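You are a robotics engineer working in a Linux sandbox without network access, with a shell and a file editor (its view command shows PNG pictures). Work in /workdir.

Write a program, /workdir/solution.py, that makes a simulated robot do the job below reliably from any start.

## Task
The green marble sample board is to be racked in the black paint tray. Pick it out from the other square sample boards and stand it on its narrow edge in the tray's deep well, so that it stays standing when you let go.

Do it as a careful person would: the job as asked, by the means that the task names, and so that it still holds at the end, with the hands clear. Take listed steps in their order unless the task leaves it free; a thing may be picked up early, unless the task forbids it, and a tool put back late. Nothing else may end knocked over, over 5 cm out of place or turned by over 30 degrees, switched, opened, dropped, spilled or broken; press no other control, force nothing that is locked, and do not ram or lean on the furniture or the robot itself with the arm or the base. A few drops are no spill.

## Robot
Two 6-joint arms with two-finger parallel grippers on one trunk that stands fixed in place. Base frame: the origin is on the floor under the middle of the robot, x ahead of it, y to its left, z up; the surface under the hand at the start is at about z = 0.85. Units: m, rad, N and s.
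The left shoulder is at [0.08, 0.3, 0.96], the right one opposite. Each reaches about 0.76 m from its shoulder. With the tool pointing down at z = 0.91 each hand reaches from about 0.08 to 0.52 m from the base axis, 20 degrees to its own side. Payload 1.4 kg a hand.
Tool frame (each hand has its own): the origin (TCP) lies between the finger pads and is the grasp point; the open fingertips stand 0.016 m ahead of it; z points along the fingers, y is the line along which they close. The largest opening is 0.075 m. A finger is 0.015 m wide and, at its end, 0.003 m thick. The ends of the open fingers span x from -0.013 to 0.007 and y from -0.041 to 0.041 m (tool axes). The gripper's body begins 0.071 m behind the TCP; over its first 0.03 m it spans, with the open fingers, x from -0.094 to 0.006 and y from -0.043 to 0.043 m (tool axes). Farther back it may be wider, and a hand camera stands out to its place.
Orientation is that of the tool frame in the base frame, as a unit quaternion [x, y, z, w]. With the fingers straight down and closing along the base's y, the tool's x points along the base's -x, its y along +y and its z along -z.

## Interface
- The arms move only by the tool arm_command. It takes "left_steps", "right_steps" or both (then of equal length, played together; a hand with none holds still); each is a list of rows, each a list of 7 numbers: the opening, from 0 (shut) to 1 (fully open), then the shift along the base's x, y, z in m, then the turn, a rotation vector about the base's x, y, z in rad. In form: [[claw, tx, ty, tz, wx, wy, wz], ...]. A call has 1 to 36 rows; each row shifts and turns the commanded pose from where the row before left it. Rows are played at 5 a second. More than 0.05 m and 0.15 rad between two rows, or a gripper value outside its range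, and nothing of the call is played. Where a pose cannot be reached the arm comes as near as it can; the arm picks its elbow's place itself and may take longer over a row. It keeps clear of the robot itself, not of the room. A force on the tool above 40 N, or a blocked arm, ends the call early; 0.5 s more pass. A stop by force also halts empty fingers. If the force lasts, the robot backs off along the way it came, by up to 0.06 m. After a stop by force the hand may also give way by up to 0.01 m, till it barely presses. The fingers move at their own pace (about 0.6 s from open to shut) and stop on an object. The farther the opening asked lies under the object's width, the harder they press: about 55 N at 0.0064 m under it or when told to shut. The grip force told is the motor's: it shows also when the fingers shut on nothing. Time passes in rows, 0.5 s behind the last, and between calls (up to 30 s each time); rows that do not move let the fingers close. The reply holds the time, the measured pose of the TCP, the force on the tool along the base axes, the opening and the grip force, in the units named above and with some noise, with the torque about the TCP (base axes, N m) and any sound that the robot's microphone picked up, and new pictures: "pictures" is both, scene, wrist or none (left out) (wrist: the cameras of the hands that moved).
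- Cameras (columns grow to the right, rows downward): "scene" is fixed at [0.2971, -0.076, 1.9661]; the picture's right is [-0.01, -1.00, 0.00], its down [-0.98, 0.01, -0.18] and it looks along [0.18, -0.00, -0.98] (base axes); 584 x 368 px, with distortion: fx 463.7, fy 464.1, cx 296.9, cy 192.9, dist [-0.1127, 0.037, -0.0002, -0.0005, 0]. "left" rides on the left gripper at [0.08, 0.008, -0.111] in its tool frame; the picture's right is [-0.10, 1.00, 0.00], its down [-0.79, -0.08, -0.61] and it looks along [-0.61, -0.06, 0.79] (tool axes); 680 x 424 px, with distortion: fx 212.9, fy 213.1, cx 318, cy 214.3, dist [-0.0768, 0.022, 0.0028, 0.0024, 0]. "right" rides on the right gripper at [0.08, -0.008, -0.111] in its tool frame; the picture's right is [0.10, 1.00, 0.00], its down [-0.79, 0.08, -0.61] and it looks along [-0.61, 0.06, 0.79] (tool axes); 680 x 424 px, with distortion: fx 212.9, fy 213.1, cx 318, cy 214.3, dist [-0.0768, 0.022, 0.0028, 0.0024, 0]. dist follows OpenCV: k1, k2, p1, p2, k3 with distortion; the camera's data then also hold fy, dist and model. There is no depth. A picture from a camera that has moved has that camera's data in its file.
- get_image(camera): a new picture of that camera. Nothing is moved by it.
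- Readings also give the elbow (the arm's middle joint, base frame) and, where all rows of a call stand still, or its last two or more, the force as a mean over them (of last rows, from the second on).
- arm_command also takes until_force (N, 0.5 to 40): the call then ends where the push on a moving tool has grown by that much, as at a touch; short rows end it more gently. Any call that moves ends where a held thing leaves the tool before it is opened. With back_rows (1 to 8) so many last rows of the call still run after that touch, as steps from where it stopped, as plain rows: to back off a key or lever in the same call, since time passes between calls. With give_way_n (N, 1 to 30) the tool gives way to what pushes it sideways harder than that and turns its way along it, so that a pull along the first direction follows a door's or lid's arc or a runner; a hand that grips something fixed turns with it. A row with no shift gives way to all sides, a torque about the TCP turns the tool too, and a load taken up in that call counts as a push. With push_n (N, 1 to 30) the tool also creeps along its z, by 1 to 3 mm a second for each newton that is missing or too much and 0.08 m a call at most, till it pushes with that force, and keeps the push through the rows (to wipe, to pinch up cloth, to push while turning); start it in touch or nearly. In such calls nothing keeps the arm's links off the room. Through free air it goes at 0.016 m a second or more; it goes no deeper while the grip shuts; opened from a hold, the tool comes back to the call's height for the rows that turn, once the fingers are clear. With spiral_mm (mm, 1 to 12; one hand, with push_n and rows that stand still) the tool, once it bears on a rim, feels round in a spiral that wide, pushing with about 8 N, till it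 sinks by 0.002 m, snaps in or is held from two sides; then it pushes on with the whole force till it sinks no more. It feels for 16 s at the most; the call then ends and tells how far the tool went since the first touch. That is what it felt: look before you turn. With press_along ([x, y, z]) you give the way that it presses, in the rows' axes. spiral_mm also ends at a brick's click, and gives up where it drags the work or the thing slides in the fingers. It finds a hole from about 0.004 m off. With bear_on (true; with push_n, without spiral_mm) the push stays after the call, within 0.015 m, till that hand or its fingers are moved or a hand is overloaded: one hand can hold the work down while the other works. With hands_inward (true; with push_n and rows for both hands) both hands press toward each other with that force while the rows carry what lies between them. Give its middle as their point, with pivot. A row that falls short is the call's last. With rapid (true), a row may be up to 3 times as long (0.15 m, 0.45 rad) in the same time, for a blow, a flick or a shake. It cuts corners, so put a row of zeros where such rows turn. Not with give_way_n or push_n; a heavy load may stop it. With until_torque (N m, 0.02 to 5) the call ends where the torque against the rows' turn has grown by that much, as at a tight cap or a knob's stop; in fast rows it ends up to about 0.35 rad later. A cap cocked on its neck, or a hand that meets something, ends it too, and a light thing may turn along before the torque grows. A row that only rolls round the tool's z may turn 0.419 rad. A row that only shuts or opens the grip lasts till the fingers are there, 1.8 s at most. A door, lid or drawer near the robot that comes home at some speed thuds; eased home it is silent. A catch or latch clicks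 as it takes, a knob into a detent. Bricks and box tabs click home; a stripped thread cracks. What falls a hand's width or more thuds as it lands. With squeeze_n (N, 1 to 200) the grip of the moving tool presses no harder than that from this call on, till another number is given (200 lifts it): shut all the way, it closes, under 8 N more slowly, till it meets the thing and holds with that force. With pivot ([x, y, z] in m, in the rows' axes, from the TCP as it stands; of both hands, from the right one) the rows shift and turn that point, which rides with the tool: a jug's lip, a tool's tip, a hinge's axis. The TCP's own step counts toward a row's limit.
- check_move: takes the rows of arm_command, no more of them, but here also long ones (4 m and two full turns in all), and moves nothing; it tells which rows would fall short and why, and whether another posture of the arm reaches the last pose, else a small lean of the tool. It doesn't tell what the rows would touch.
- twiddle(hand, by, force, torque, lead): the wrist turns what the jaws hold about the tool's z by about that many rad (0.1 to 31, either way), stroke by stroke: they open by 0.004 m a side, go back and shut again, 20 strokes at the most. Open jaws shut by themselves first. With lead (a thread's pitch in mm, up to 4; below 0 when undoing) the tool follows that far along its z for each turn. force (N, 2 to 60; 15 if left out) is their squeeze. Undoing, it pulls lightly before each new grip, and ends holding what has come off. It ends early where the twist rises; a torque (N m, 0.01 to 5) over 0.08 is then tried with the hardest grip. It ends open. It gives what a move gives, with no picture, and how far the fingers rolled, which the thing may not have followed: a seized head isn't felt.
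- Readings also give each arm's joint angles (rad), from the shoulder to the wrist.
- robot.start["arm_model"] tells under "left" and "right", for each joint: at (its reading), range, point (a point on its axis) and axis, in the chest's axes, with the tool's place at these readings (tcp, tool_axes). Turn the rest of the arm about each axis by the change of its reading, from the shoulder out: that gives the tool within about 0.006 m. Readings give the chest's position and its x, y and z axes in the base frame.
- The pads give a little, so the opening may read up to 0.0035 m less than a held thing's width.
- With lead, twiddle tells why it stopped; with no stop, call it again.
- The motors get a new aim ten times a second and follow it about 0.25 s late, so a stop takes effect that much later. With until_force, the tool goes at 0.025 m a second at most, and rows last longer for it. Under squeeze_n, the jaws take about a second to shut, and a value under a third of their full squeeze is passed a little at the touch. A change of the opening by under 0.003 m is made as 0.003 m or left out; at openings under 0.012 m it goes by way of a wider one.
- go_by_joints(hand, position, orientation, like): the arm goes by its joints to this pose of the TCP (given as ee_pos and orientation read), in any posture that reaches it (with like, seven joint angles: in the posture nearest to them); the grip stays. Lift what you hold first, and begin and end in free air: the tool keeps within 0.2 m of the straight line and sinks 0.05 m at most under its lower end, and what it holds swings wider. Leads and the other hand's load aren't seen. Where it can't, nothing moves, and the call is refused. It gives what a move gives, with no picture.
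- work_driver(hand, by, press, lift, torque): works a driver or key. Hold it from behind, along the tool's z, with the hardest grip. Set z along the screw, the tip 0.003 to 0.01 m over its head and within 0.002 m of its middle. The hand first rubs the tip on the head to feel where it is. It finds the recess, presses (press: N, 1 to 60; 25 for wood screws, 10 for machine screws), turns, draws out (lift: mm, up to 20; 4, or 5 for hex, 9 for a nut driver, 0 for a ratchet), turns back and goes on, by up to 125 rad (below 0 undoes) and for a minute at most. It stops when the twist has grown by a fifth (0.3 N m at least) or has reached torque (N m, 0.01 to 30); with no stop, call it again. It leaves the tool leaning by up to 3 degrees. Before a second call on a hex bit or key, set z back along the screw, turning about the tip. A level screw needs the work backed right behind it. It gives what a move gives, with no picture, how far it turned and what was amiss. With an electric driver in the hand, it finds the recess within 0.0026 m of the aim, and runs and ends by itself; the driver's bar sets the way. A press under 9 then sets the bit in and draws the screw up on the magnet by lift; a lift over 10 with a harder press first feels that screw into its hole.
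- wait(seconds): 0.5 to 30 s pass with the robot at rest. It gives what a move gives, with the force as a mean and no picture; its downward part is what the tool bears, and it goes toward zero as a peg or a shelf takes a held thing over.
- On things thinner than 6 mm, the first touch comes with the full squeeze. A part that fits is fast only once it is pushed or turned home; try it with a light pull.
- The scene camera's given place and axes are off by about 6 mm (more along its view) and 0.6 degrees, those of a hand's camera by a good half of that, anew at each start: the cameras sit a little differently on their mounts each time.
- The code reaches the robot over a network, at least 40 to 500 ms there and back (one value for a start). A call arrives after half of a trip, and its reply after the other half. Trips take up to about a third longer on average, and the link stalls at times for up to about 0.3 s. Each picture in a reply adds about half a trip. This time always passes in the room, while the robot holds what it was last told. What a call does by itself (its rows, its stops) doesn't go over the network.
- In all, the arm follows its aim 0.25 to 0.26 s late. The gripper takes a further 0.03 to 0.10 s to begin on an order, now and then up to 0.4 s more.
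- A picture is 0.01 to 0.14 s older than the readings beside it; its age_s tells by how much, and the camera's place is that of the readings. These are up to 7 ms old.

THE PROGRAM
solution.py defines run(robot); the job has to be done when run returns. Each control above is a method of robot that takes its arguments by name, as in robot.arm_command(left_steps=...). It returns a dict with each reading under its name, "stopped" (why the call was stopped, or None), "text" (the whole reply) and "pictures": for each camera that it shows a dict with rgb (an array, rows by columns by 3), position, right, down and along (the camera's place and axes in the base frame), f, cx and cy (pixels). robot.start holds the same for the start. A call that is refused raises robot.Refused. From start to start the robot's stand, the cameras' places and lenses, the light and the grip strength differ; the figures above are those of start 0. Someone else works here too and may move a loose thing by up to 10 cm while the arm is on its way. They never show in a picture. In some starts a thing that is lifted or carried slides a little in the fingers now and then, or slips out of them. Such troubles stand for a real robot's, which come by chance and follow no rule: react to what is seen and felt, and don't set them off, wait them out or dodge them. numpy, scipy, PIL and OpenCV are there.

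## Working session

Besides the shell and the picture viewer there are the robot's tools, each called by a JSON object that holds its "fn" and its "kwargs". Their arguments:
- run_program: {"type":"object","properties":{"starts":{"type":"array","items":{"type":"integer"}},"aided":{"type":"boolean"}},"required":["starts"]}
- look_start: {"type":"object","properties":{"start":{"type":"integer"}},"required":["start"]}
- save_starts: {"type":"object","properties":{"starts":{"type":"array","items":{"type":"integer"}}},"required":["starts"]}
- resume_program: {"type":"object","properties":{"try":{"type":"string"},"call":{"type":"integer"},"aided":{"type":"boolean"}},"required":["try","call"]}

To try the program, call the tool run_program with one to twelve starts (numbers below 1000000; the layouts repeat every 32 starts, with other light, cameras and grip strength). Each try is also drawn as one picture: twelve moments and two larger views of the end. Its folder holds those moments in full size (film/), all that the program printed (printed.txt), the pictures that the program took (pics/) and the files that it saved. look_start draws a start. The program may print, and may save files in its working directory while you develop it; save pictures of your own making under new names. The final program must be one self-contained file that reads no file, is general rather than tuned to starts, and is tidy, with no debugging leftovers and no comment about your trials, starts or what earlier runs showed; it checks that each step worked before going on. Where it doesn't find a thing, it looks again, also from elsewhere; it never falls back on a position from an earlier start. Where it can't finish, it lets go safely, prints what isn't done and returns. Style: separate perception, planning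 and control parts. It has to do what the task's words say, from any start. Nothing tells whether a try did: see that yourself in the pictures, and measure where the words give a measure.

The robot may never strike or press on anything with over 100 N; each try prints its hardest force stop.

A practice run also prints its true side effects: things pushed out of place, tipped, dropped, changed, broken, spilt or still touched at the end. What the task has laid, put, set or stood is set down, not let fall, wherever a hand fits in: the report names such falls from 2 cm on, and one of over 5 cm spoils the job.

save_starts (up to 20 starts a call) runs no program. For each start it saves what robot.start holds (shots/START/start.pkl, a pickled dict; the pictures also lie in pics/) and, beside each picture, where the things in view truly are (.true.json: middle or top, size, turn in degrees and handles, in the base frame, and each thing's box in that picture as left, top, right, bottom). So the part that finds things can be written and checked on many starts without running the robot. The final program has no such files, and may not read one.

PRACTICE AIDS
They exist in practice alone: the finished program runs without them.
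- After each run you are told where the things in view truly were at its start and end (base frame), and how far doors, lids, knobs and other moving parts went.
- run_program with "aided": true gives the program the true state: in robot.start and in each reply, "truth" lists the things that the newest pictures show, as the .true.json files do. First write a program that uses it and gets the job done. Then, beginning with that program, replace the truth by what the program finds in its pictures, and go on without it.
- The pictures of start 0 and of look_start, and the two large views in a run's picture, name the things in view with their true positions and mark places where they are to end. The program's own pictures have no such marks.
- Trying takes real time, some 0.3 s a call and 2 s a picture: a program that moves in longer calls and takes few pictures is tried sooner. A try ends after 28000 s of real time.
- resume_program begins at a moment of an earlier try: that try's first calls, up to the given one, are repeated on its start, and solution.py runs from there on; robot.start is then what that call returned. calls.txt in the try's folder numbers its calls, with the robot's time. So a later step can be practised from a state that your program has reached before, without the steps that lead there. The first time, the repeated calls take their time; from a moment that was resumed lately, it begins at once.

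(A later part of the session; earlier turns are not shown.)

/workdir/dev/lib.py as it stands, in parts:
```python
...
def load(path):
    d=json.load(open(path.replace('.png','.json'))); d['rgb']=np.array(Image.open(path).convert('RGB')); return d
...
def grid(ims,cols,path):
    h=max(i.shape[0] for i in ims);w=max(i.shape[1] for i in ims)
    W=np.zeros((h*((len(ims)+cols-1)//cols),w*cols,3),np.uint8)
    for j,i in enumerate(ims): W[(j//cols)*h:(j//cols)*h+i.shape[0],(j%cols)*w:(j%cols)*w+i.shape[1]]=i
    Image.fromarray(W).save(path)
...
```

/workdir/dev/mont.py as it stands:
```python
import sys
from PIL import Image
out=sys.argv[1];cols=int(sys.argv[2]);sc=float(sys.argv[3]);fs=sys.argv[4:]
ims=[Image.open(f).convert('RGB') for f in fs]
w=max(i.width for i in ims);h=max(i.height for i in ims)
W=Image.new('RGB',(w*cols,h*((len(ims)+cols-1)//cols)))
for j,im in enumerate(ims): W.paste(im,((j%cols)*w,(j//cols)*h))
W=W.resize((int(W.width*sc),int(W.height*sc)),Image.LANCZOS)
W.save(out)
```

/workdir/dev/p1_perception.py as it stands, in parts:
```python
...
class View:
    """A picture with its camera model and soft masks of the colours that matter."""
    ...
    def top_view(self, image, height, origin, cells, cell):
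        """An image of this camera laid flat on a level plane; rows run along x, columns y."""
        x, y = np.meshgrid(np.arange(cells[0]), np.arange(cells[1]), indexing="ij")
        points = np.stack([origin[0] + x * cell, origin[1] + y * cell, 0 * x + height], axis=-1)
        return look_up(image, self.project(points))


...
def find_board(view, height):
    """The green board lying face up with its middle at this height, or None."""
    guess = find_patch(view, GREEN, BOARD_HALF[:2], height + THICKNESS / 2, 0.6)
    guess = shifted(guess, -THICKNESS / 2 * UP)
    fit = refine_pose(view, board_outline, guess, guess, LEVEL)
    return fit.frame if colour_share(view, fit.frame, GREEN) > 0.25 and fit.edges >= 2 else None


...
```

```bash
cd /workdir/dev; cat p3_control.py; cat devtail.py; cat build.py; cat summ.py; cat lib.py; cat x_drop.py
```

```text
# ======================================================================================
# Control
# ======================================================================================

ATTEMPTS = 4


class Setback(Exception):
    """A step has not worked."""


class Link:
    """The robot and its latest reply."""

    def __init__(self, robot):
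        self.robot, self.reading = robot, robot.start

    def play(self, side, rows):
        """Play rows of one hand; False where the arm could not reach them all."""
        for first in range(0, len(rows), 36):
            try:
                self.reading = self.robot.arm_command(**{side + "_steps": rows[first:first + 36]})
            except self.robot.Refused as refusal:
                raise Setback(f"a move was refused ({refusal})") from refusal
            if self.reading["stopped"]:
                raise Setback(f"a move was stopped ({self.reading['stopped']})")
            if any("out of reach" in key for key in self.reading):
                return False
        return True

    def view(self, camera):
        return View(self.robot.get_image(camera=camera)["pictures"][camera])


class Hand:
    """One hand.  Its moves are reckoned from the measured pose, which takes up the arm's sag."""

    def __init__(self, link, side):
        self.link, self.side = link, side
        self.arm = Kinematics(link.reading, side)
        self.claw = 1.0

    @property
    def pose(self):
        turn = Rotation.from_quat(self.link.reading[self.side + "_orientation"]).as_rotvec()
        return pose(self.link.reading[self.side + "_ee_pos"], turn)

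    @property
    def opening(self):
        return self.link.reading[self.side + "_gripper_width"]

    def is_at(self, target, reach, angle):
        shift, turn = difference(self.pose, target)
        return length(shift) < reach and length(turn) < angle

    def follow(self, waypoints, pace=0.025):
        """Move through the waypoints with at most `pace` metres in a row."""
        rows = []
        for start, end in zip([self.pose, *waypoints], waypoints):
            shift, turn = difference(start, end)
            count = int(max(length(shift), length(turn) / 5) / pace) + 1
            rows += [[self.claw, *(shift / count).tolist(), *(turn / count).tolist()]] * count
        return self.link.play(self.side, rows)

    def settle(self, target, pace=0.01, moves=3):
        """Move to a pose and make good what the joints' friction leaves over."""
        for _ in range(moves):
            if self.is_at(target, 0.0015, 0.012) or not self.follow([target], pace):
                return

    def set_opening(self, *openings):
        claws = [opening / FULL_OPENING for opening in openings]
        self.claw = claws[-1]
        self.link.play(self.side, [[claw, 0, 0, 0, 0, 0, 0] for claw in claws])

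    def view(self):
        return self.link.view(self.side)


class Job:
    """The steps of the job, each checked before the next begins."""

    def __init__(self, robot):
        self.link = Link(robot)
        self.hands = [Hand(self.link, side) for side in ("left", "right")]
        self.hand = None
        self.overhead = None
        self.bench = None
        self.grasp = None

    # Looking

    def overhead_view(self):
        view = self.link.view("scene")
        for hand in self.hands:
            view.hide(place(hand.pose, hand_skin(hand.opening)), 4)
        return view

    def survey(self):
        view = self.overhead_view()
        tray, board = find_tray(view, self.overhead and self.overhead.tray), find_board(view, TABLE_Z + 2.5 * THICKNESS)
        if tray is None or board is None:
            raise Setback("the tray was not found" if tray is None else "the green board was not found")
        self.overhead = Bench(pose(TABLE_Z * UP), tray, board)

    def see_board(self, spreads, supports=None):
        view = self.hand.view()
        view.hide_gripper(self.hand.pose, self.hand.opening)
        board = locate(view, board_outline, self.bench.board, spreads, 60)
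        if board is None:
            raise Setback("the hand's camera did not find the green board")
        self.bench = self.bench.aligned(self.bench.board, board)
        if supports:
            supports.add_view(view, board)
            self.bench.others = [board @ frame for frame in supports.frames]

    def see_grasp(self):
        """Check that the board is held and update how; gives the view with both hidden."""
        if self.hand.opening < THICKNESS / 2:
            raise Setback("the board is not in the fingers")
        view, tool = self.hand.view(), self.hand.pose
        board = locate(view, board_outline, tool @ inverse(self.grasp), (IN_HAND, 2 * IN_HAND), 40)
        if board is None:
            raise Setback("the board was not seen in the fingers")
        self.grasp = inverse(board) @ tool
        view.hide_gripper(tool, self.hand.opening)
        view.hide(place(board, box_corners(BOARD_HALF)))
        return view

    def see_tray(self, spreads, needed=True):
        tray = locate(self.see_grasp(), tray_outline, self.bench.tray, spreads, 50)
        if tray is not None:
            self.bench = self.bench.aligned(self.bench.tray, tray)
        elif needed:
            raise Setback("the hand's camera did not find the tray")

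    # Moving

    def travel(self, target, bench):
        hand = self.hand
        path = joint_path(hand.arm, hand.pose, target)
        hand.follow([*made_clear(hand.arm, bench, path, hand_skin(hand.opening), True), target], 0.03)
        if not hand.is_at(target, 0.03, 0.15):
            raise Setback("the arm could not reach its place")

    def steer(self, aim, look, reach, angle):
        """Move to where aim() says, look, and go on until the hand is seen to be there."""
        for _ in range(4):
            self.hand.settle(aim())
            look()
            if self.hand.is_at(aim(), reach, angle):
                return
        if not self.hand.is_at(aim(), 2 * reach, 2 * angle):
            raise Setback("the hand could not be brought into line")

    # The steps

    def clear_view(self):
        for hand in self.hands:
            hand.follow([shifted(hand.pose, [-0.02, 0, 0.1])])

    def choose_hand(self):
        tray = self.overhead.tray[:3, 3]
        self.hand, idle = sorted(self.hands, key=lambda hand: length(hand.arm.shoulder - tray))
        aside = idle.arm.shoulder + [0.2, 0.12 * np.sign(idle.arm.shoulder[1]), 0.03]
        idle.follow([shifted(idle.pose, aside - idle.pose[:3, 3])], 0.04)

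    def plan(self, bench, near=None):
        pick = plan_pick(self.hand.arm, bench, near)
        if pick is None:
            raise Setback("no edge of the green board can be gripped")
        return pick

    def approach(self):
        hand = self.hand
        hand.set_opening(PICK_OPENING)
        for _ in range(3):
            before = self.overhead.board
            pick = self.plan(self.overhead)
            self.travel(plan_look(hand.arm, self.overhead, pick, 0.09), self.overhead)
            self.survey()
            if length(place(inverse(before), self.overhead.board[None, :3, 3])[0]) < 0.015:
                break
        self.bench, supports = self.overhead, Supports()
        self.see_board([ROUGHLY, 1.5 * ROUGHLY], supports)
        pick = self.plan(self.bench, pick.grasp)
        hand.follow([plan_look(hand.arm, self.bench, pick, rise) for rise in (0.07, 0.025)], 0.015)
        self.see_board([CLOSELY, ROUGHLY], supports)
        return self.plan(self.bench, pick.grasp)

    def grip(self, pick):
        hand = self.hand

        def look():
            self.see_board([CLOSELY, ROUGHLY])

        hand.follow([shifted(self.bench.board @ pick.short_by(STAND_OFF), 0.02 * UP),
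                     self.bench.board @ pick.short_by(0.025)], 0.012)
        look()
        self.steer(lambda: self.bench.board @ pick.short_by(0.008), look, 0.003, 0.03)
        hand.settle(self.bench.board @ pick.grasp, 0.006, moves=2)
        look()
        grasp = inverse(self.bench.board) @ hand.pose
        hand.set_opening(0, 0)
        if abs(hand.opening - THICKNESS) > 0.006:
            raise Setback("the fingers did not close on the board")
        self.grasp = pinched(grasp)

    def lift(self):
        hand = self.hand
        target = shifted(hand.pose, CLEARANCE * UP)
        hand.follow([shifted(target, CLEARANCE * UP)], 0.012)
        hand.settle(target, moves=1)
        self.see_grasp()

    def plan_stand(self, bench):
        stands, merit = best_racking(self.hand.arm, bench, self.grasp[None])
        if not np.isfinite(merit[0]):
            raise Setback("the well is out of reach with this grip")
        return stands[0]

    def carry(self):
        hand = self.hand
        level = (self.bench.board[2, 3] - self.overhead.board[2, 3]) * UP
        skin = np.vstack([hand_skin(THICKNESS), board_skin(self.grasp)])
        for _ in range(3):
            tray = find_tray(self.overhead_view(), self.overhead.tray)
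            if tray is not None:
                self.overhead.tray = tray
            self.bench = Bench(shifted(self.overhead.table, level), shifted(self.overhead.tray, level),
                               self.bench.board, self.bench.others)
            stand = self.plan_stand(self.bench)
            hover = plan_hover(hand.arm, self.bench, stand, self.grasp)
            if hand.is_at(hover, 0.04, 0.3):
                break
            path = made_clear(hand.arm, self.bench, carry_path(hand.pose, hover, self.grasp), skin, False)
            for part in np.array_split(path, 3):
                hand.follow(list(part))
        self.see_tray([ROUGHLY, 1.5 * ROUGHLY])

    def lower(self):
        hand = self.hand
        stand = self.plan_stand(self.bench)

        def look():
            self.see_tray([CLOSELY, ROUGHLY], needed=self.foot_height() > 0.025)

        def above(height):
            return self.bench.tray @ shifted(stand, height * UP) @ self.grasp

        hand.follow([plan_hover(hand.arm, self.bench, stand, self.grasp), above(0.055)], 0.012)
        look()
        self.steer(lambda: above(0.015), look, 0.006, 0.045)
        hand.follow([above(-0.012)], 0.004)
        for _ in range(3):
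            look()
            if self.foot_height() < 0.004 and hand.is_at(above(0), 0.02, 0.05):
                return stand
            hand.follow([above(-0.003)], 0.004)
        if self.foot_height() > 0.008:
            raise Setback("the board does not come down on the well's floor")
        return stand

    def foot_height(self):
        board = inverse(self.bench.tray) @ self.hand.pose @ inverse(self.grasp)
        return place(board, box_corners(BOARD_HALF))[:, 2].min() - WELL_FLOOR

    def release(self, stand):
        hand = self.hand
        self.bench.board = hand.pose @ inverse(self.grasp)
        away = plan_hover(hand.arm, self.bench, stand, self.grasp)
        hand.set_opening(*(THICKNESS + np.array([0.003, 0.003, 0.007, 0.007, 0.012, 0.012, 0.02, 0.035])), FULL_OPENING)
        self.grasp = None
        hand.follow([away], 0.012)
        self.see_board([CLOSELY, ROUGHLY])

    def attempt(self):
        self.survey()
        if self.hand is None:
            self.choose_hand()
        self.grip(self.approach())
        self.lift()
        self.carry()
        self.release(self.lower())


def run(robot):
    job = Job(robot)
    try:
        job.clear_view()
        job.attempt()
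    except Setback as setback:
        print("Not done:", setback)


# ---- development harness ----
import sys as _sys, time as _time, traceback as _tb
np.set_printoptions(precision=4, suppress=True, linewidth=200)
_log = None
def L(*a): print(*a, file=_log); _log.flush()
def _d(T):
    if T is None: return 'None'
    return f"{np.round(T[:3,3]*1000).astype(int)}r{np.degrees(Rotation.from_matrix(T[:3,:3]).as_rotvec()).round(1)}"
class _Proxy:
    def __init__(s, r): s.r = r; s.start = r.start; s.Refused = r.Refused; s.last = {}; s.n = 0; s.truth(r.start)
    def truth(s, o):
        for t in o.get('truth', []) or []:
            v = (t['centre'], t['yaw'], t['tilt'], t['foot_top_z']); n = t['name'].split()[0]
            if s.last.get(n) != v: L('      T', n, *v)
            s.last[n] = v
    def __getattr__(s, name):
        f = getattr(s.r, name)
        def g(**k):
            o = f(**k); s.n += 1
            if name == 'arm_command':
                side = 'right' if 'right_steps' in k else 'left'
                rows = np.array(k[side + '_steps'])
                L(f"  #{s.n} t{o['time']} {side[0]} n{len(rows)} cmd{np.round(rows[:,1:4].sum(0)*1000).astype(int)}{np.degrees(rows[:,4:].sum(0)).round(1)} p{np.array(o[side+'_ee_pos'])} w{o[side+'_gripper_width']} F{o[side+'_wrist_force']}", o['stopped'] or '', *[x for x in o if 'reach' in x])
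            else: L(f"  #{s.n} {name} {k}")
            s.truth(o); return o
        return g
def _wrap(obj, name, after=None):
    f = getattr(obj, name) if not isinstance(obj, dict) else obj[name]
    def g(*a, **k):
        if after is None: L('==', name)
        r = f(*a, **k)
        if after: after(r, *a, **k)
        return r
    if isinstance(obj, dict): obj[name] = g
    else: setattr(obj, name, g)
_G = globals()
_wrap(_G, 'fit_pose', lambda r, v, m, g, s: L(f"    fit {m.__name__[:5]} s{s[0]} share{r.share:.2f} n{r.count} e{r.edges} moved{_d(inverse(g)@r.frame)}"))
_wrap(_G, 'find_tray', lambda r, *a: L('    scene tray', _d(r)))
_wrap(_G, 'plan_pick', lambda r, *a: L('    pick', r and (_d(r.grasp), r.depth)))
def _sb(r, j, *a):
    g = inverse(j.bench.board) @ j.hand.pose
    tips = place(g, np.array([[-0.003, s * j.hand.opening / 2, FINGERTIP] for s in (-1, 1)]))
    L('    board', _d(j.bench.board), 'tips', np.round(tips * 1000).astype(int).tolist(), 'sup', [_d(inverse(j.bench.board) @ o) for o in j.bench.others] if len(a) > 1 else '')
_wrap(Job, 'see_board', _sb)
_wrap(Job, 'see_grasp', lambda r, j: L('    grasp', _d(j.grasp), f'depth {grip_depth(j.grasp):.4f}', 'board', _d(j.hand.pose @ inverse(j.grasp))))
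def _st(r, j, *a, **k):
    b = inverse(j.bench.tray) @ j.hand.pose @ inverse(j.grasp)
    L('    tray', _d(j.bench.tray), 'board in tray', np.round(b[:3, 3] * 1000).astype(int), 'tilts', np.degrees(np.arcsin(b[2, :3])).round(1), f'foot {j.foot_height():.4f}')
_wrap(Job, 'see_tray', _st)
for _n in _STEPS: _wrap(Job, _n)
_init = Setback.__init__
def _si(s, *a): L('!! setback', *a); _init(s, *a)
Setback.__init__ = _si
_run = run
def run(robot):
    global _log
    _log = open('log.txt', 'w')
    try:
        p = _Proxy(robot); _run(p)
        p.wait(seconds=1.5); p.get_image(camera='scene')
    except Exception: L(_tb.format_exc()); print(_tb.format_exc()[-600:])
import sys,glob,os,re
d=os.path.dirname(os.path.abspath(__file__))
src='\n\n'.join(open(f).read().rstrip('\n')+'\n' for f in sorted(glob.glob(d+'/p[0-9]_*.py')))
if 'final' not in sys.argv:
    steps=re.findall(r'\n    def (\w+)',src.split('# The steps')[1].split('\ndef run')[0])
    src+='\n_STEPS=%r\n'%[s for s in steps if s not in('foot_height','plan','plan_stand')]+open(d+'/devtail.py').read()
    for a in sys.argv[1:]: src+='\n'+open(a).read()
open(d+'/../solution.py','w').write(src)
compile(src,'s','exec');print(len(src.splitlines()),'lines')
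import sys,re,glob,json,numpy as np
def nat(s): return int(s.split('start')[-1])
for d in sorted(sum((glob.glob(f'/workdir/runs/{a}_start*') for a in sys.argv[1:]),[]),key=lambda d:(d.split('_')[0],nat(d))):
    L=open(d+'/log.txt').read().splitlines(); step='';T={};ev=[];dep=[];tips='';sh=[];last=''
    for l in L:
        if l.startswith('=='): step=l[3:]
        elif l.startswith('  #'):
            last=l.split()[0]
            m=re.search(r'F\[.*?\] (.+)',l)
            if m and m.group(1).strip(): ev.append(f'{step}{last}:{m.group(1).strip()[:28]}')
        elif l.startswith('      T'):
            m=re.match(r'\s+T (\w+) (\[.*?\]) (\S+) (\S+)',l);n=m.group(1);p=np.array(json.loads(m.group(2)))
            if n in T and np.linalg.norm(p-T[n])>0.012 and (n!='green' or step in('approach','clear_view','choose_hand','attempt')): ev.append(f'{step}{last}:{n} moved {np.round((p-T[n])*1000).astype(int).tolist()} yaw{m.group(3)}')
            T[n]=p
        elif l.startswith('!!') or 'Error' in l: ev.append(f'{step}{last}:{l[:70]}')
        elif 'depth' in l: dep.append(int(float(l.split('depth ')[1].split()[0])*1000))
        elif l.startswith('    board') and step=='grip': tips=l.split('tips ')[1].split(' sup')[0].replace(' ','')
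        elif l.startswith('    fit'): sh.append(float(l.split('share')[1].split()[0]))
    print(d.split('/')[-1],'tips',tips,'depth',dep,'minshare',min(sh or [0]),*ev,sep=' ' if len(ev)<2 else ' ')
import os,json,pickle,time,glob
from PIL import Image
_d=os.path.dirname(os.path.abspath(__file__))
for _f in sorted(glob.glob(_d+'/p[0-9]_*.py')): exec(compile(open(_f).read(),_f,'exec'))
np.set_printoptions(precision=3,suppress=True,linewidth=170)
def load(path):
    d=json.load(open(path.replace('.png','.json'))); d['rgb']=np.array(Image.open(path).convert('RGB')); return d
def yaw_of(T): return np.degrees(np.arctan2(T[1,0],T[0,0]))
def overlay(view,rgb,items,sc=2):
    im=cv2.resize(rgb,None,fx=sc,fy=sc,interpolation=cv2.INTER_CUBIC)
    m=cv2.resize(view.clear,None,fx=sc,fy=sc)<0.5
    im[m]=(im[m]*0.8+np.array([0,0,50])).astype(np.uint8)
    for model,T,col in items:
        if T is None: continue
        for u in view.project(place(T,model(view,T).points)):
            if abs(u).max()<3000: cv2.circle(im,tuple(np.round(((u+0.5)*sc-0.5)*16).astype(int).tolist()),16,col,-1,cv2.LINE_AA,4)
    return im
def grid(ims,cols,path):
    h=max(i.shape[0] for i in ims);w=max(i.shape[1] for i in ims)
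    W=np.zeros((h*((len(ims)+cols-1)//cols),w*cols,3),np.uint8)
    for j,i in enumerate(ims): W[(j//cols)*h:(j//cols)*h+i.shape[0],(j%cols)*w:(j%cols)*w+i.shape[1]]=i
    Image.fromarray(W).save(path)
_st=pickle.load(open(_d+'/../shots/0/start.pkl','rb'))
_p=_st['pictures']['right']
CAM=inverse(pose(_st['right_ee_pos'],Rotation.from_quat(_st['right_orientation']).as_rotvec()))@pose_from_axes(_p['position'],_p['right'],_p['down'],_p['along'])
# drop the board on purpose part way along the carry
def _dropcarry(self):
    hand=self.hand
    frac=_FRAC(self)
    level = (self.bench.board[2, 3] - self.overhead.board[2, 3]) * UP
    skin = np.vstack([hand_skin(THICKNESS), board_skin(self.grasp)])
    self.bench = Bench(shifted(self.overhead.table, level), shifted(self.overhead.tray, level), self.bench.board, self.bench.others)
    stand = self.plan_stand(self.bench); hover = plan_hover(hand.arm, self.bench, stand, self.grasp)
    path = made_clear(hand.arm, self.bench, carry_path(hand.pose, hover, self.grasp), skin, False)[:frac+1]
    for k in range(0,len(path),6): hand.follow(list(path[k:k+6]))
    L('DROP at',frac)
    try: hand.set_opening(0.0225,0.0225,0.0225,0.0225)
    except Setback: pass
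    hand.set_opening(0.075)
    self.grasp=None
    hand.follow([shifted(hand.pose,[-0.06,0,0.02])])
    self.travel(_REST[0],self.bench)
    raise Setback('dropped')
_REST=[]
_cv=Job.clear_view
def _cv2(self):
    _cv(self); _REST.append(self.hands[1].pose)
Job.clear_view=_cv2
def _FRAC(j):
    import hashlib
    return int(hashlib.md5(j.link.robot.start['pictures']['scene']['rgb'].tobytes()).hexdigest(),16)%19
Job.carry=_dropcarry
```

```bash
cd /workdir; ls runs | tr '\n' ' '; echo; python3 dev/summ.py 008 009 010 011 012 013 2>/dev/null | cut -c1-260
```

```text
002_start1 004_start3 005_start3 006_start0 006_start1 006_start10 006_start11 006_start12 006_start2 006_start4 006_start5 006_start6 006_start7 006_start8 006_start9 007_start5 008_start0 009_start0 010_start4 011_start0 011_start1 011_start10 011_start11 011_start12 011_start2 011_start3 011_start5 011_start6 011_start7 011_start8 011_start9 012_start0 012_start32 012_start33 012_start34 012_start35 012_start36 012_start37 012_start38 012_start39 012_start40 012_start41 012_start9 013_start39 013_start42 013_start43 013_start44 013_start45 013_start46 013_start47 013_start48 013_start49 013_start50 013_start51 013_start52 014_start53 014_start54 014_start55 014_start56 014_start57 014_start58 014_start64 014_start65 014_start66 014_start67 014_start68 014_start69 
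008_start0 tips  depth [] minshare 0
009_start0 tips  depth [] minshare 0
010_start4 tips [[-35,-41,31],[-46,-48,-22]] depth [30, 28, 29, 28, 30] minshare 0.86 carry#22:right hand out of reach, app
011_start0 tips [[-33,-42,32],[-44,-48,-21]] depth [30] minshare 0.45 carry#26:right hand out of reach, app carry#30:!! setback the board was not seen in the fingers
011_start1 tips [[-33,-45,33],[-44,-51,-20]] depth [27, 27, 27, 27, 27] minshare 0.85
011_start2 tips [[-30,-44,33],[-41,-50,-20]] depth [28, 26, 26, 26, 26, 26, 27] minshare 0.82 carry#26:right hand out of reach, app carry#27:right hand out of reach, app
011_start3 tips [[-35,-40,29],[-45,-47,-23]] depth [31, 32, 31, 31, 31] minshare 0.82
011_start5 tips [[-35,-44,34],[-46,-47,-18]] depth [29, 29, 28, 28, 28] minshare 0.62
011_start6 tips [[-29,-43,33],[-41,-46,-20]] depth [30, 26, 26, 29, 26, 29, 29, 30] minshare 0.72
011_start7 tips [[-33,-43,31],[-44,-50,-21]] depth [26, 26, 25, 26, 24] minshare 0.81
011_start8 tips [[-32,-44,30],[-44,-48,-23]] depth [27, 24, 26, 26, 26] minshare 0.7
011_start9 tips [[-32,-44,31],[-43,-51,-22]] depth [29] minshare 0.83 carry#24:stopped in row 5 (right hand carry#24:paint moved [-2, -12, 0] yaw-87.0 carry#24:!! setback a move was stopped (stopped in row 5 (right hand): the held
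011_start10 tips [[-33,-44,33],[-43,-50,-19]] depth [30, 31, 31, 31, 31] minshare 0.81
011_start11 tips [[-34,-45,33],[-44,-51,-20]] depth [31, 26, 26, 26, 26] minshare 0.66 release#34:right hand out of reach, app
011_start12 tips [[-29,-45,32],[-40,-49,-21]] depth [28, 29, 28, 29, 29] minshare 0.75
012_start0 tips [[-32,-43,31],[-43,-49,-22]] depth [28, 27, 26, 26, 25] minshare 0.45 approach#6:paint moved [-48, -86, 0] yaw-90.0
012_start9 tips [[-31,-44,30],[-42,-50,-22]] depth [27, 27, 26, 25, 25] minshare 0.82 carry#26:right hand out of reach, app
012_start32 tips [[-33,-43,30],[-44,-49,-23]] depth [27, 28, 25, 25, 24] minshare 0.81
012_start33 tips [[-32,-46,34],[-43,-50,-19]] depth [28, 26, 25, 26, 26] minshare 0.66
012_start34 tips [[-31,-42,31],[-42,-48,-22]] depth [30, 27, 26, 26, 26] minshare 0.82 release#37:right hand out of reach, app
012_start35 tips [[-34,-42,30],[-44,-48,-22]] depth [31, 30, 30, 27, 27] minshare 0.78
012_start36 tips [[-34,-42,32],[-45,-48,-21]] depth [30, 26, 29, 28, 27] minshare 0.81 release#37:right hand out of reach, app
012_start37 tips [[-27,-44,35],[-39,-48,-18]] depth [27, 27, 24, 24, 25] minshare 0.75
012_start38 tips [[-29,-44,30],[-41,-49,-22]] depth [28, 26, 27, 26, 26] minshare 0.66 approach#6:paint moved [-11, 75, 0] yaw-90.0
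012_start39 tips [[-32,-44,31],[-42,-50,-22]] depth [29, 28, 27, 26, 26, 26, 26, 27] minshare 0.72 carry#27:right hand out of reach, app lower#43:!! setback the hand's camera did not find the tray
012_start40 tips [[-30,-44,31],[-42,-48,-21]] depth [25, 26, 29, 29, 28, 28] minshare 0.67
012_start41 tips [[-31,-43,32],[-42,-49,-21]] depth [26, 27, 25, 26, 25] minshare 0.8 carry#26:right hand out of reach, app
013_start39 tips [[-40,15,26],[-50,6,-26]] depth [28, 33] minshare 0.34 approach#6:paint moved [65, 14, 0] yaw-90.0 grip#16:white moved [15, 2, 0] yaw-79.0 carry#28:!! setback the hand's camera did not find the tray
013_start42 tips [[-31,-44,31],[-42,-50,-21]] depth [29, 29, 29, 28, 26] minshare 0.79
013_start43 tips [[-28,-46,33],[-40,-50,-20]] depth [25, 27, 28, 26, 25] minshare 0.81 approach#6:paint moved [-4, 72, 0] yaw-90.0
013_start44 tips [[-33,-45,32],[-45,-49,-20]] depth [26, 25, 25, 25, 26] minshare 0.71
013_start45 tips [[-29,-45,31],[-42,-49,-21]] depth [27, 27, 27, 27, 27] minshare 0.66
013_start46 tips [[-33,-41,31],[-44,-47,-21]] depth [29, 28, 26, 26, 27] minshare 0.85
013_start47 tips [[-31,-44,32],[-42,-50,-21]] depth [30, 21, 19, 19, 19, 18] minshare 0.64
013_start48 tips [[-33,-44,31],[-44,-49,-22]] depth [29, 24, 24, 24, 24] minshare 0.44
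013_start49 tips [[-29,-42,33],[-40,-46,-19]] depth [30, 31, 30, 29, 29] minshare 0.76
013_start50 tips [[-32,-45,32],[-44,-48,-20]] depth [27, 27, 27, 27, 26] minshare 0.72
013_start51 tips [[-33,-44,32],[-43,-50,-20]] depth [29, 28, 25, 25, 24] minshare 0.82
013_start52 tips [[-39,-15,31],[-50,-22,-22]] depth [30, 30, 30, 28, 29] minshare 0.87
```

```bash
cd /workdir; for d in runs/014_*; do echo $d $(grep DROP $d/log.txt) "|" $(grep "T green" $d/log.txt | tail -1) "|" $(grep "T paint" $d/log.txt | tail -1)"|" $(grep "T white" $d/log.txt | tail -1); done; python3 dev/mont.py /tmp/m.png 4 0.8 $(for d in runs/014_start{53,56,57,58,64,65,66,67,68,69}; do ls $d/pics/*scene.png | tail -1; done); ls runs/014_start53/pics | head -30
```

```text
runs/014_start53 DROP at 6 | T green [0.528, -0.051, 0.878] -111.0 10 [0.85, 0.906] | T paint [0.504, -0.306, 0.882] -91.0 0 [0.85, 0.915]| T white [0.44, 0.1, 0.877] -75.0 0 [0.868, 0.886]
runs/014_start54 | T green [0.41, 0.15, 0.895] -90.0 0 [0.886, 0.904] | T paint [0.5, -0.25, 0.882] -90.0 0 [0.85, 0.915]| T white [0.44, 0.15, 0.877] -75.0 0 [0.868, 0.886]
runs/014_start55 | T green [0.465, 0.104, 0.925] -88.0 19 [0.886, 0.964] | T paint [0.614, -0.359, 0.882] -90.0 0 [0.85, 0.915]| T white [0.49, 0.1, 0.877] -75.0 0 [0.868, 0.886]
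runs/014_start56 DROP at 18 | T green [0.501, -0.184, 0.929] 178.0 90 [0.854, 1.004] | T paint [0.502, -0.298, 0.882] -91.0 0 [0.85, 0.915]| T white [0.444, 0.101, 0.877] -73.0 0 [0.868, 0.886]
runs/014_start57 DROP at 0 | T green [0.44, 0.111, 0.895] -55.0 0 [0.886, 0.904] | T paint [0.459, -0.306, 0.882] -90.0 0 [0.85, 0.915]| T white [0.441, 0.15, 0.877] -75.0 0 [0.868, 0.886]
runs/014_start58 DROP at 8 | T green [0.508, -0.116, 0.859] -95.0 0 [0.85, 0.868] | T paint [0.492, -0.395, 0.882] -95.0 0 [0.85, 0.915]| T white [0.441, 0.1, 0.877] -74.0 0 [0.868, 0.886]
runs/014_start64 DROP at 18 | T green [0.645, -0.254, 0.881] 171.0 168 [0.854, 0.908] | T paint [0.608, -0.3, 0.882] -92.0 0 [0.85, 0.915]| T white [0.542, 0.1, 0.877] -74.0 0 [0.868, 0.886]
runs/014_start65 DROP at 16 | T green [0.511, -0.16, 0.879] 170.0 169 [0.854, 0.905] | T paint [0.507, -0.217, 0.882] -90.0 0 [0.85, 0.915]| T white [0.443, 0.201, 0.877] -74.0 0 [0.868, 0.886]
runs/014_start66 DROP at 2 | T green [0.51, 0.148, 0.885] -73.0 20 [0.85, 0.92] | T paint [0.495, -0.205, 0.882] -90.0 0 [0.85, 0.915]| T white [0.49, 0.25, 0.877] -75.0 0 [0.868, 0.886]
runs/014_start67 DROP at 9 | T green [0.591, 0.04, 0.882] 73.0 167 [0.85, 0.914] | T paint [0.48, -0.324, 0.882] -91.0 0 [0.85, 0.915]| T white [0.49, 0.15, 0.877] -75.0 0 [0.868, 0.886]
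runs/014_start68 DROP at 13 | T green [0.537, -0.126, 0.896] -179.0 27 [0.854, 0.938] | T paint [0.567, -0.229, 0.882] -89.0 0 [0.85, 0.915]| T white [0.49, 0.1, 0.877] -75.0 0 [0.868, 0.886]
runs/014_start69 DROP at 11 | T green [0.465, -0.261, 0.896] -178.0 27 [0.854, 0.938] | T paint [0.465, -0.365, 0.882] -88.0 0 [0.85, 0.915]| T white [0.443, 0.101, 0.877] -74.0 0 [0.868, 0.886]
000_left.json
000_left.png
000_right.json
000_right.png
000_scene.json
000_scene.png
003_scene.json
003_scene.png
008_scene.json
008_scene.png
009_right.json
009_right.png
011_right.json
011_right.png
014_right.json
014_right.png
017_right.json
017_right.png
021_right.json
021_right.png
026_right.json
026_right.png
036_scene.json
036_scene.png
```

View /tmp/m.png

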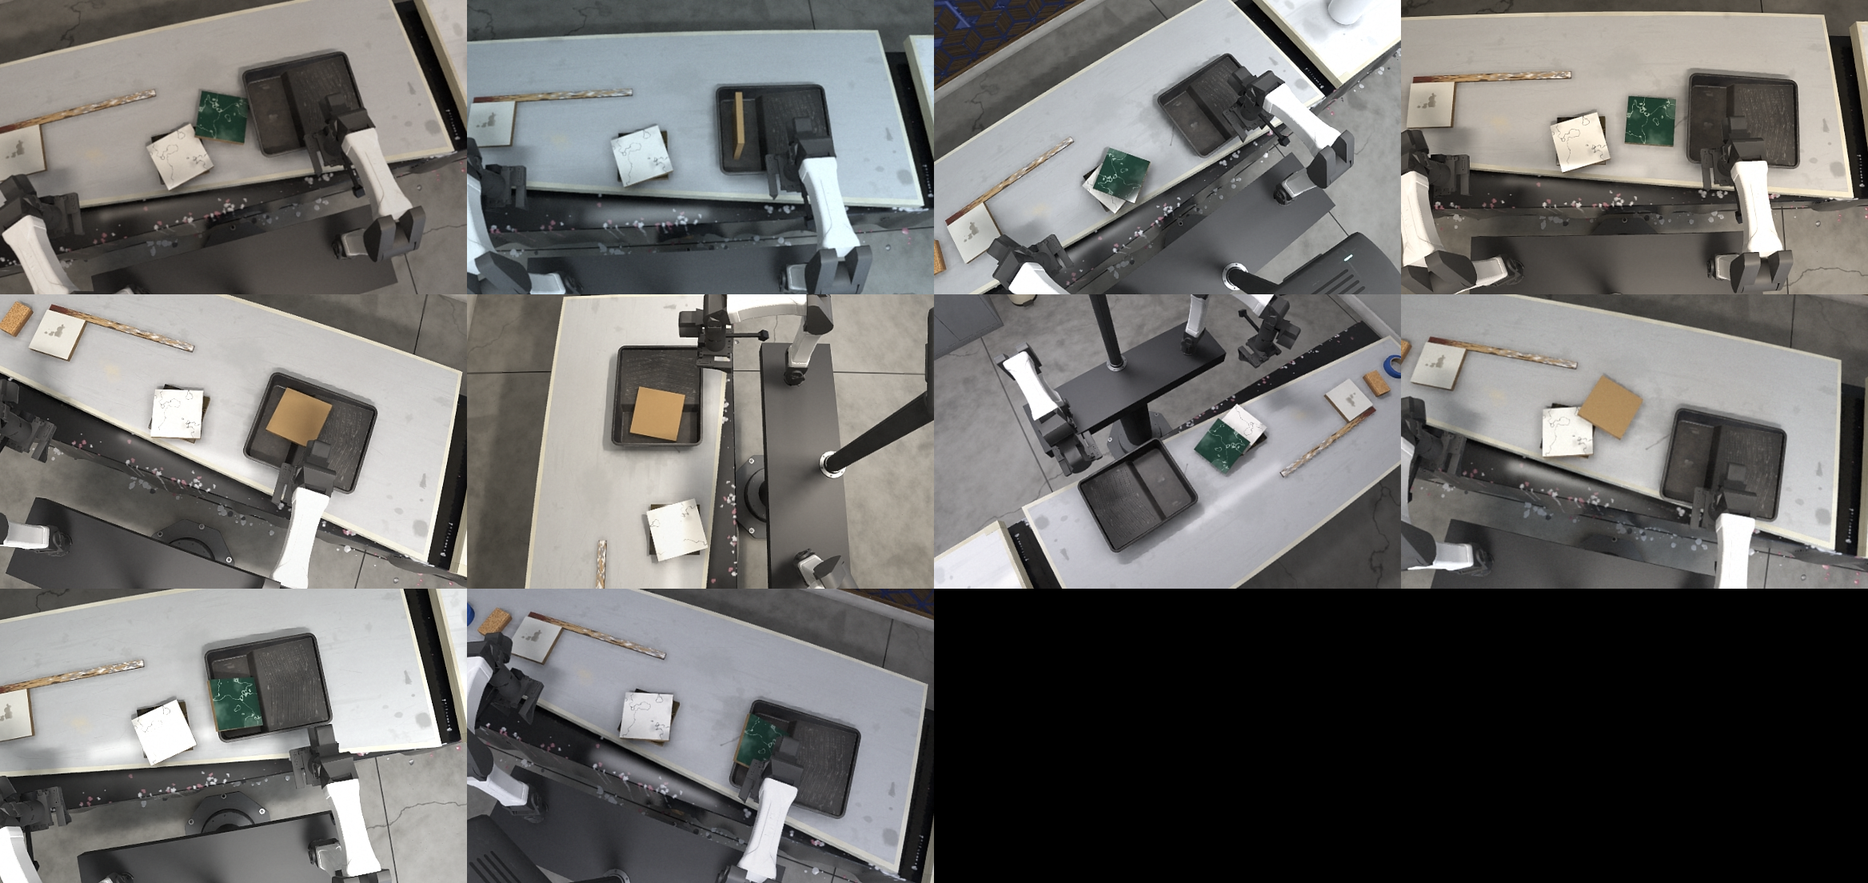

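```bash
cd /workdir; grep -v "^      T" runs/014_start55/log.txt | cut -c1-200 | tail -32; echo; grep -v "^      T" runs/013_start39/log.txt | cut -c1-200 | tail -14; python3 dev/mont.py /tmp/m.png 2 1 $(ls runs/013_start39/pics/*right.png | tail -1) $(ls runs/012_start39/pics/*right.png | tail -2) $(ls runs/013_start52/pics/*right.png | tail -5 | head -1)
```

```text
    board [445 120 921]r[ 5.6 -1.9 -0.4] tips [[-81, -54, 105], [-103, -58, 49]] sup ['[ 23   1 -18]r[-0.   0.  20.3]', '[ 40   0 -36]r[-0.   0.   0.5]']
    pick ('[-46 -52   8]r[-94.2  66.  -46.2]', np.float64(0.03199999999999999))
  #9 t18.1 r n5 cmd[-19  14 -50][ 3.5 -4.1  5.9] p[0.3163 0.0679 0.9471] w0.0599 F[-0.9, 3.7, -0.5] 
  #10 get_image {'camera': 'right'}
    fit board s0.006 share0.98 n158 e9 moved[-2 -7  1]r[ 0.4  0.5 -0.2]
    board [443 114 921]r[ 6.  -1.4 -0.6] tips [[-101, -38, 58], [-119, -41, 1]] sup ['[ 28  -1 -18]r[-0.  0. 15.]', '[ 39   0 -36]r[-0.   0.   0.4]']
    pick ('[-46 -52   8]r[-94.2  66.  -46.2]', np.float64(0.03199999999999999))
== grip
  #11 t22.8 r n8 cmd[ 22  -6 -26][ 0.6  1.2 14.5] p[0.3374 0.0612 0.9183] w0.0599 F[-1.7, -1.4, 3.0] 
  #12 get_image {'camera': 'right'}
    fit board s0.006 share0.95 n139 e9 moved[ 1 -3  6]r[-0.1 -0.4 -0.7]
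    board [443 110 926]r[ 6.  -1.8 -1.3] tips [[-82, -39, 23], [-102, -47, -33]] sup 
  #13 t24.3 r n3 cmd[18 -2  8][ 0.4 -0.6 -0.8] p[0.3547 0.0576 0.9232] w0.0599 F[-1.4, -2.5, 1.2] 
  #14 t25.1 r n1 cmd[1 1 3][ 0.1 -0.2 -0.2] p[0.3555 0.0597 0.9259] w0.0599 F[-2.2, -4.2, 0.5] 
  #15 get_image {'camera': 'right'}
    fit board s0.006 share0.96 n143 e9 moved[1 0 0]r[-0.2 -0.2 -0.1]
    board [444 110 927]r[ 5.8 -2.  -1.3] tips [[-65, -40, 30], [-84, -47, -26]] sup 
  #16 t27.4 r n7 cmd[41 -2  2][-0.2 -0.1 -0.4] p[0.3961 0.0587 0.9313] w0.0599 F[-1.2, -2.9, 2.7] 
  #17 t28.1 r n1 cmd[ 0 -1 -3][-0.6  0.2 -0.2] p[0.397  0.0584 0.9282] w0.0599 F[-3.0, -3.5, 0.7] 
  #18 get_image {'camera': 'right'}
    fit board s0.006 share0.82 n108 e7 moved[ 1  0 -1]r[-0.2 -0.7  0.1]
    board [445 110 926]r[ 5.6 -2.8 -1.3] tips [[-23, -41, 32], [-44, -48, -24]] sup 
  #19 t29.8 r n2 cmd[0 0 0][0. 0. 0.] p[0.403  0.062  0.9514] w0.0178 F[-0.6, -0.1, 2.3] 
== lift
  #20 t31.7 r n6 cmd[ 0  0 60][0. 0. 0.] p[0.3991 0.0569 0.9755] w0.0178 F[-0.8, -0.9, -2.5] 
  #21 t32.9 r n3 cmd[4 5 6][ 5.9 -3.6 -1.1] p[0.3996 0.0599 0.972 ] w0.0178 F[-0.4, -0.9, 0.6] 
  #22 get_image {'camera': 'right'}
    fit board s0.012 share0.87 n99 e6 moved[3 5 2]r[ 0.3 -0.6  0. ]
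    grasp [-50 -57  -1]r[-78.1  54.8 -54.2] depth 0.0260 board [449 116 960]r[ 0.4 15.5 -0.9]
!! setback the well is out of reach with this grip
  #23 wait {'seconds': 1.5}
  #24 get_image {'camera': 'scene'}

  #24 t33.2 r n12 cmd[ 123 -113   20][ 0.  0. -0.] p[ 0.5971 -0.0111  0.9698] w0.0176 F[-2.1, -0.8, -1.3] 
  #25 t36.0 r n11 cmd[  13 -101   94][ 32.3  18.5 -27. ] p[ 0.6108 -0.1079  1.0477] w0.0176 F[-2.9, -0.1, -5.7] 
  #26 t39.0 r n12 cmd[ 26 -64  53][ 47.2  22.7 -33.4] p[ 0.6358 -0.1723  1.1257] w0.0176 F[-5.6, -0.2, -5.9] 
  #27 get_image {'camera': 'scene'}
    scene tray None
  #28 get_image {'camera': 'right'}
    fit board s0.012 share0.34 n34 e2 moved[-8 15  1]r[ 1.1 -0.1 17.3]
    fit board s0.024 share0.36 n41 e3 moved[-5 20  2]r[ 1.5 -0.2 30.9]
    grasp [-56   5  -3]r[-77.   58.1 -58.6] depth 0.0339 board [ 671 -181 1083]r[ 83.8  30.4 -40.4]
    fit tray_ s0.02 share1.00 n36 e1 moved[-17 -24  -1]r[-1.5 -0.1 -1.1]
    fit tray_ s0.03 share1.00 n36 e1 moved[-17 -24  -1]r[-1.4 -0.1 -1.1]
!! setback the hand's camera did not find the tray
  #29 wait {'seconds': 1.5}
  #30 get_image {'camera': 'scene'}
```

View /tmp/m.png

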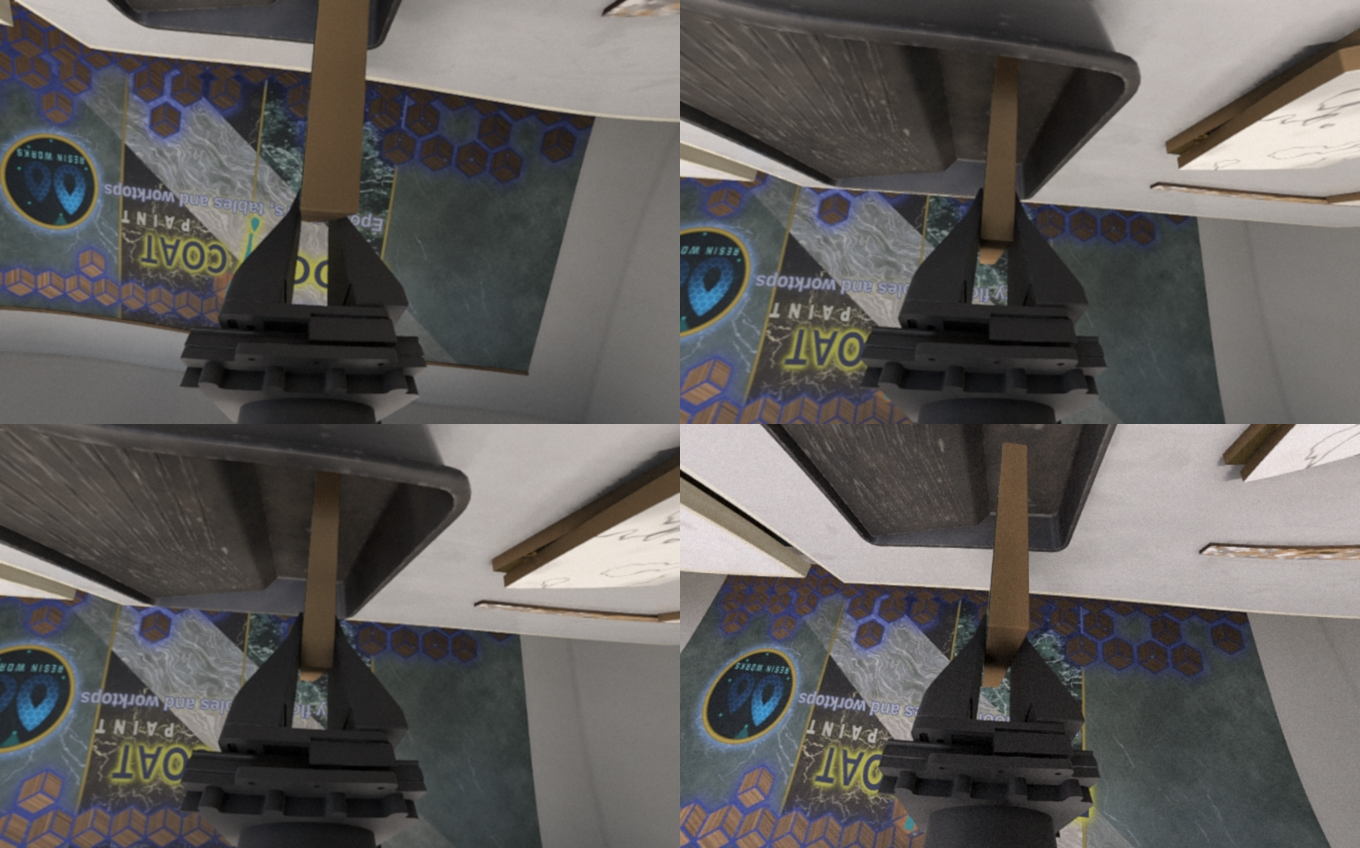

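```bash
cd /workdir/dev; cat > t_top.py <<'E'
from lib import *
ims=[]
for r in ['013_start39','014_start54','013_start42','013_start44','013_start47','013_start52','012_start33','012_start36']:
    f=sorted(glob.glob(f'../runs/{r}/pics/*scene.png'))[1]
    v=View(load(f)); b=find_board(v,0.895)
    top=v.top_view(v.rgb,0.886,b[:2,3]-[0.16,0.2],(160,200),0.002)
    ims.append(cv2.resize(np.clip(top*170,0,255).astype(np.uint8)[::-1,::-1],None,fx=2,fy=2))
    g=top.mean(-1); print(r,'white',np.median(g[122:130,90:110]).round(2),'table',np.median(g[148:158,60:140]).round(2),np.median(g[70:110,5:30]).round(2))
grid(ims,4,'/tmp/m.png')
E
python3 t_top.py
```

```text
013_start39 white 1.13 table 1.01 1.04
014_start54 white 1.07 table 0.96 0.9
013_start42 white 1.07 table 0.93 0.98
013_start44 white 1.0 table 0.89 0.92
013_start47 white 1.01 table 0.96 0.95
013_start52 white 1.08 table 0.95 1.0
012_start33 white 1.1 table 0.97 0.89
012_start36 white 0.99 table 0.85 0.99
```

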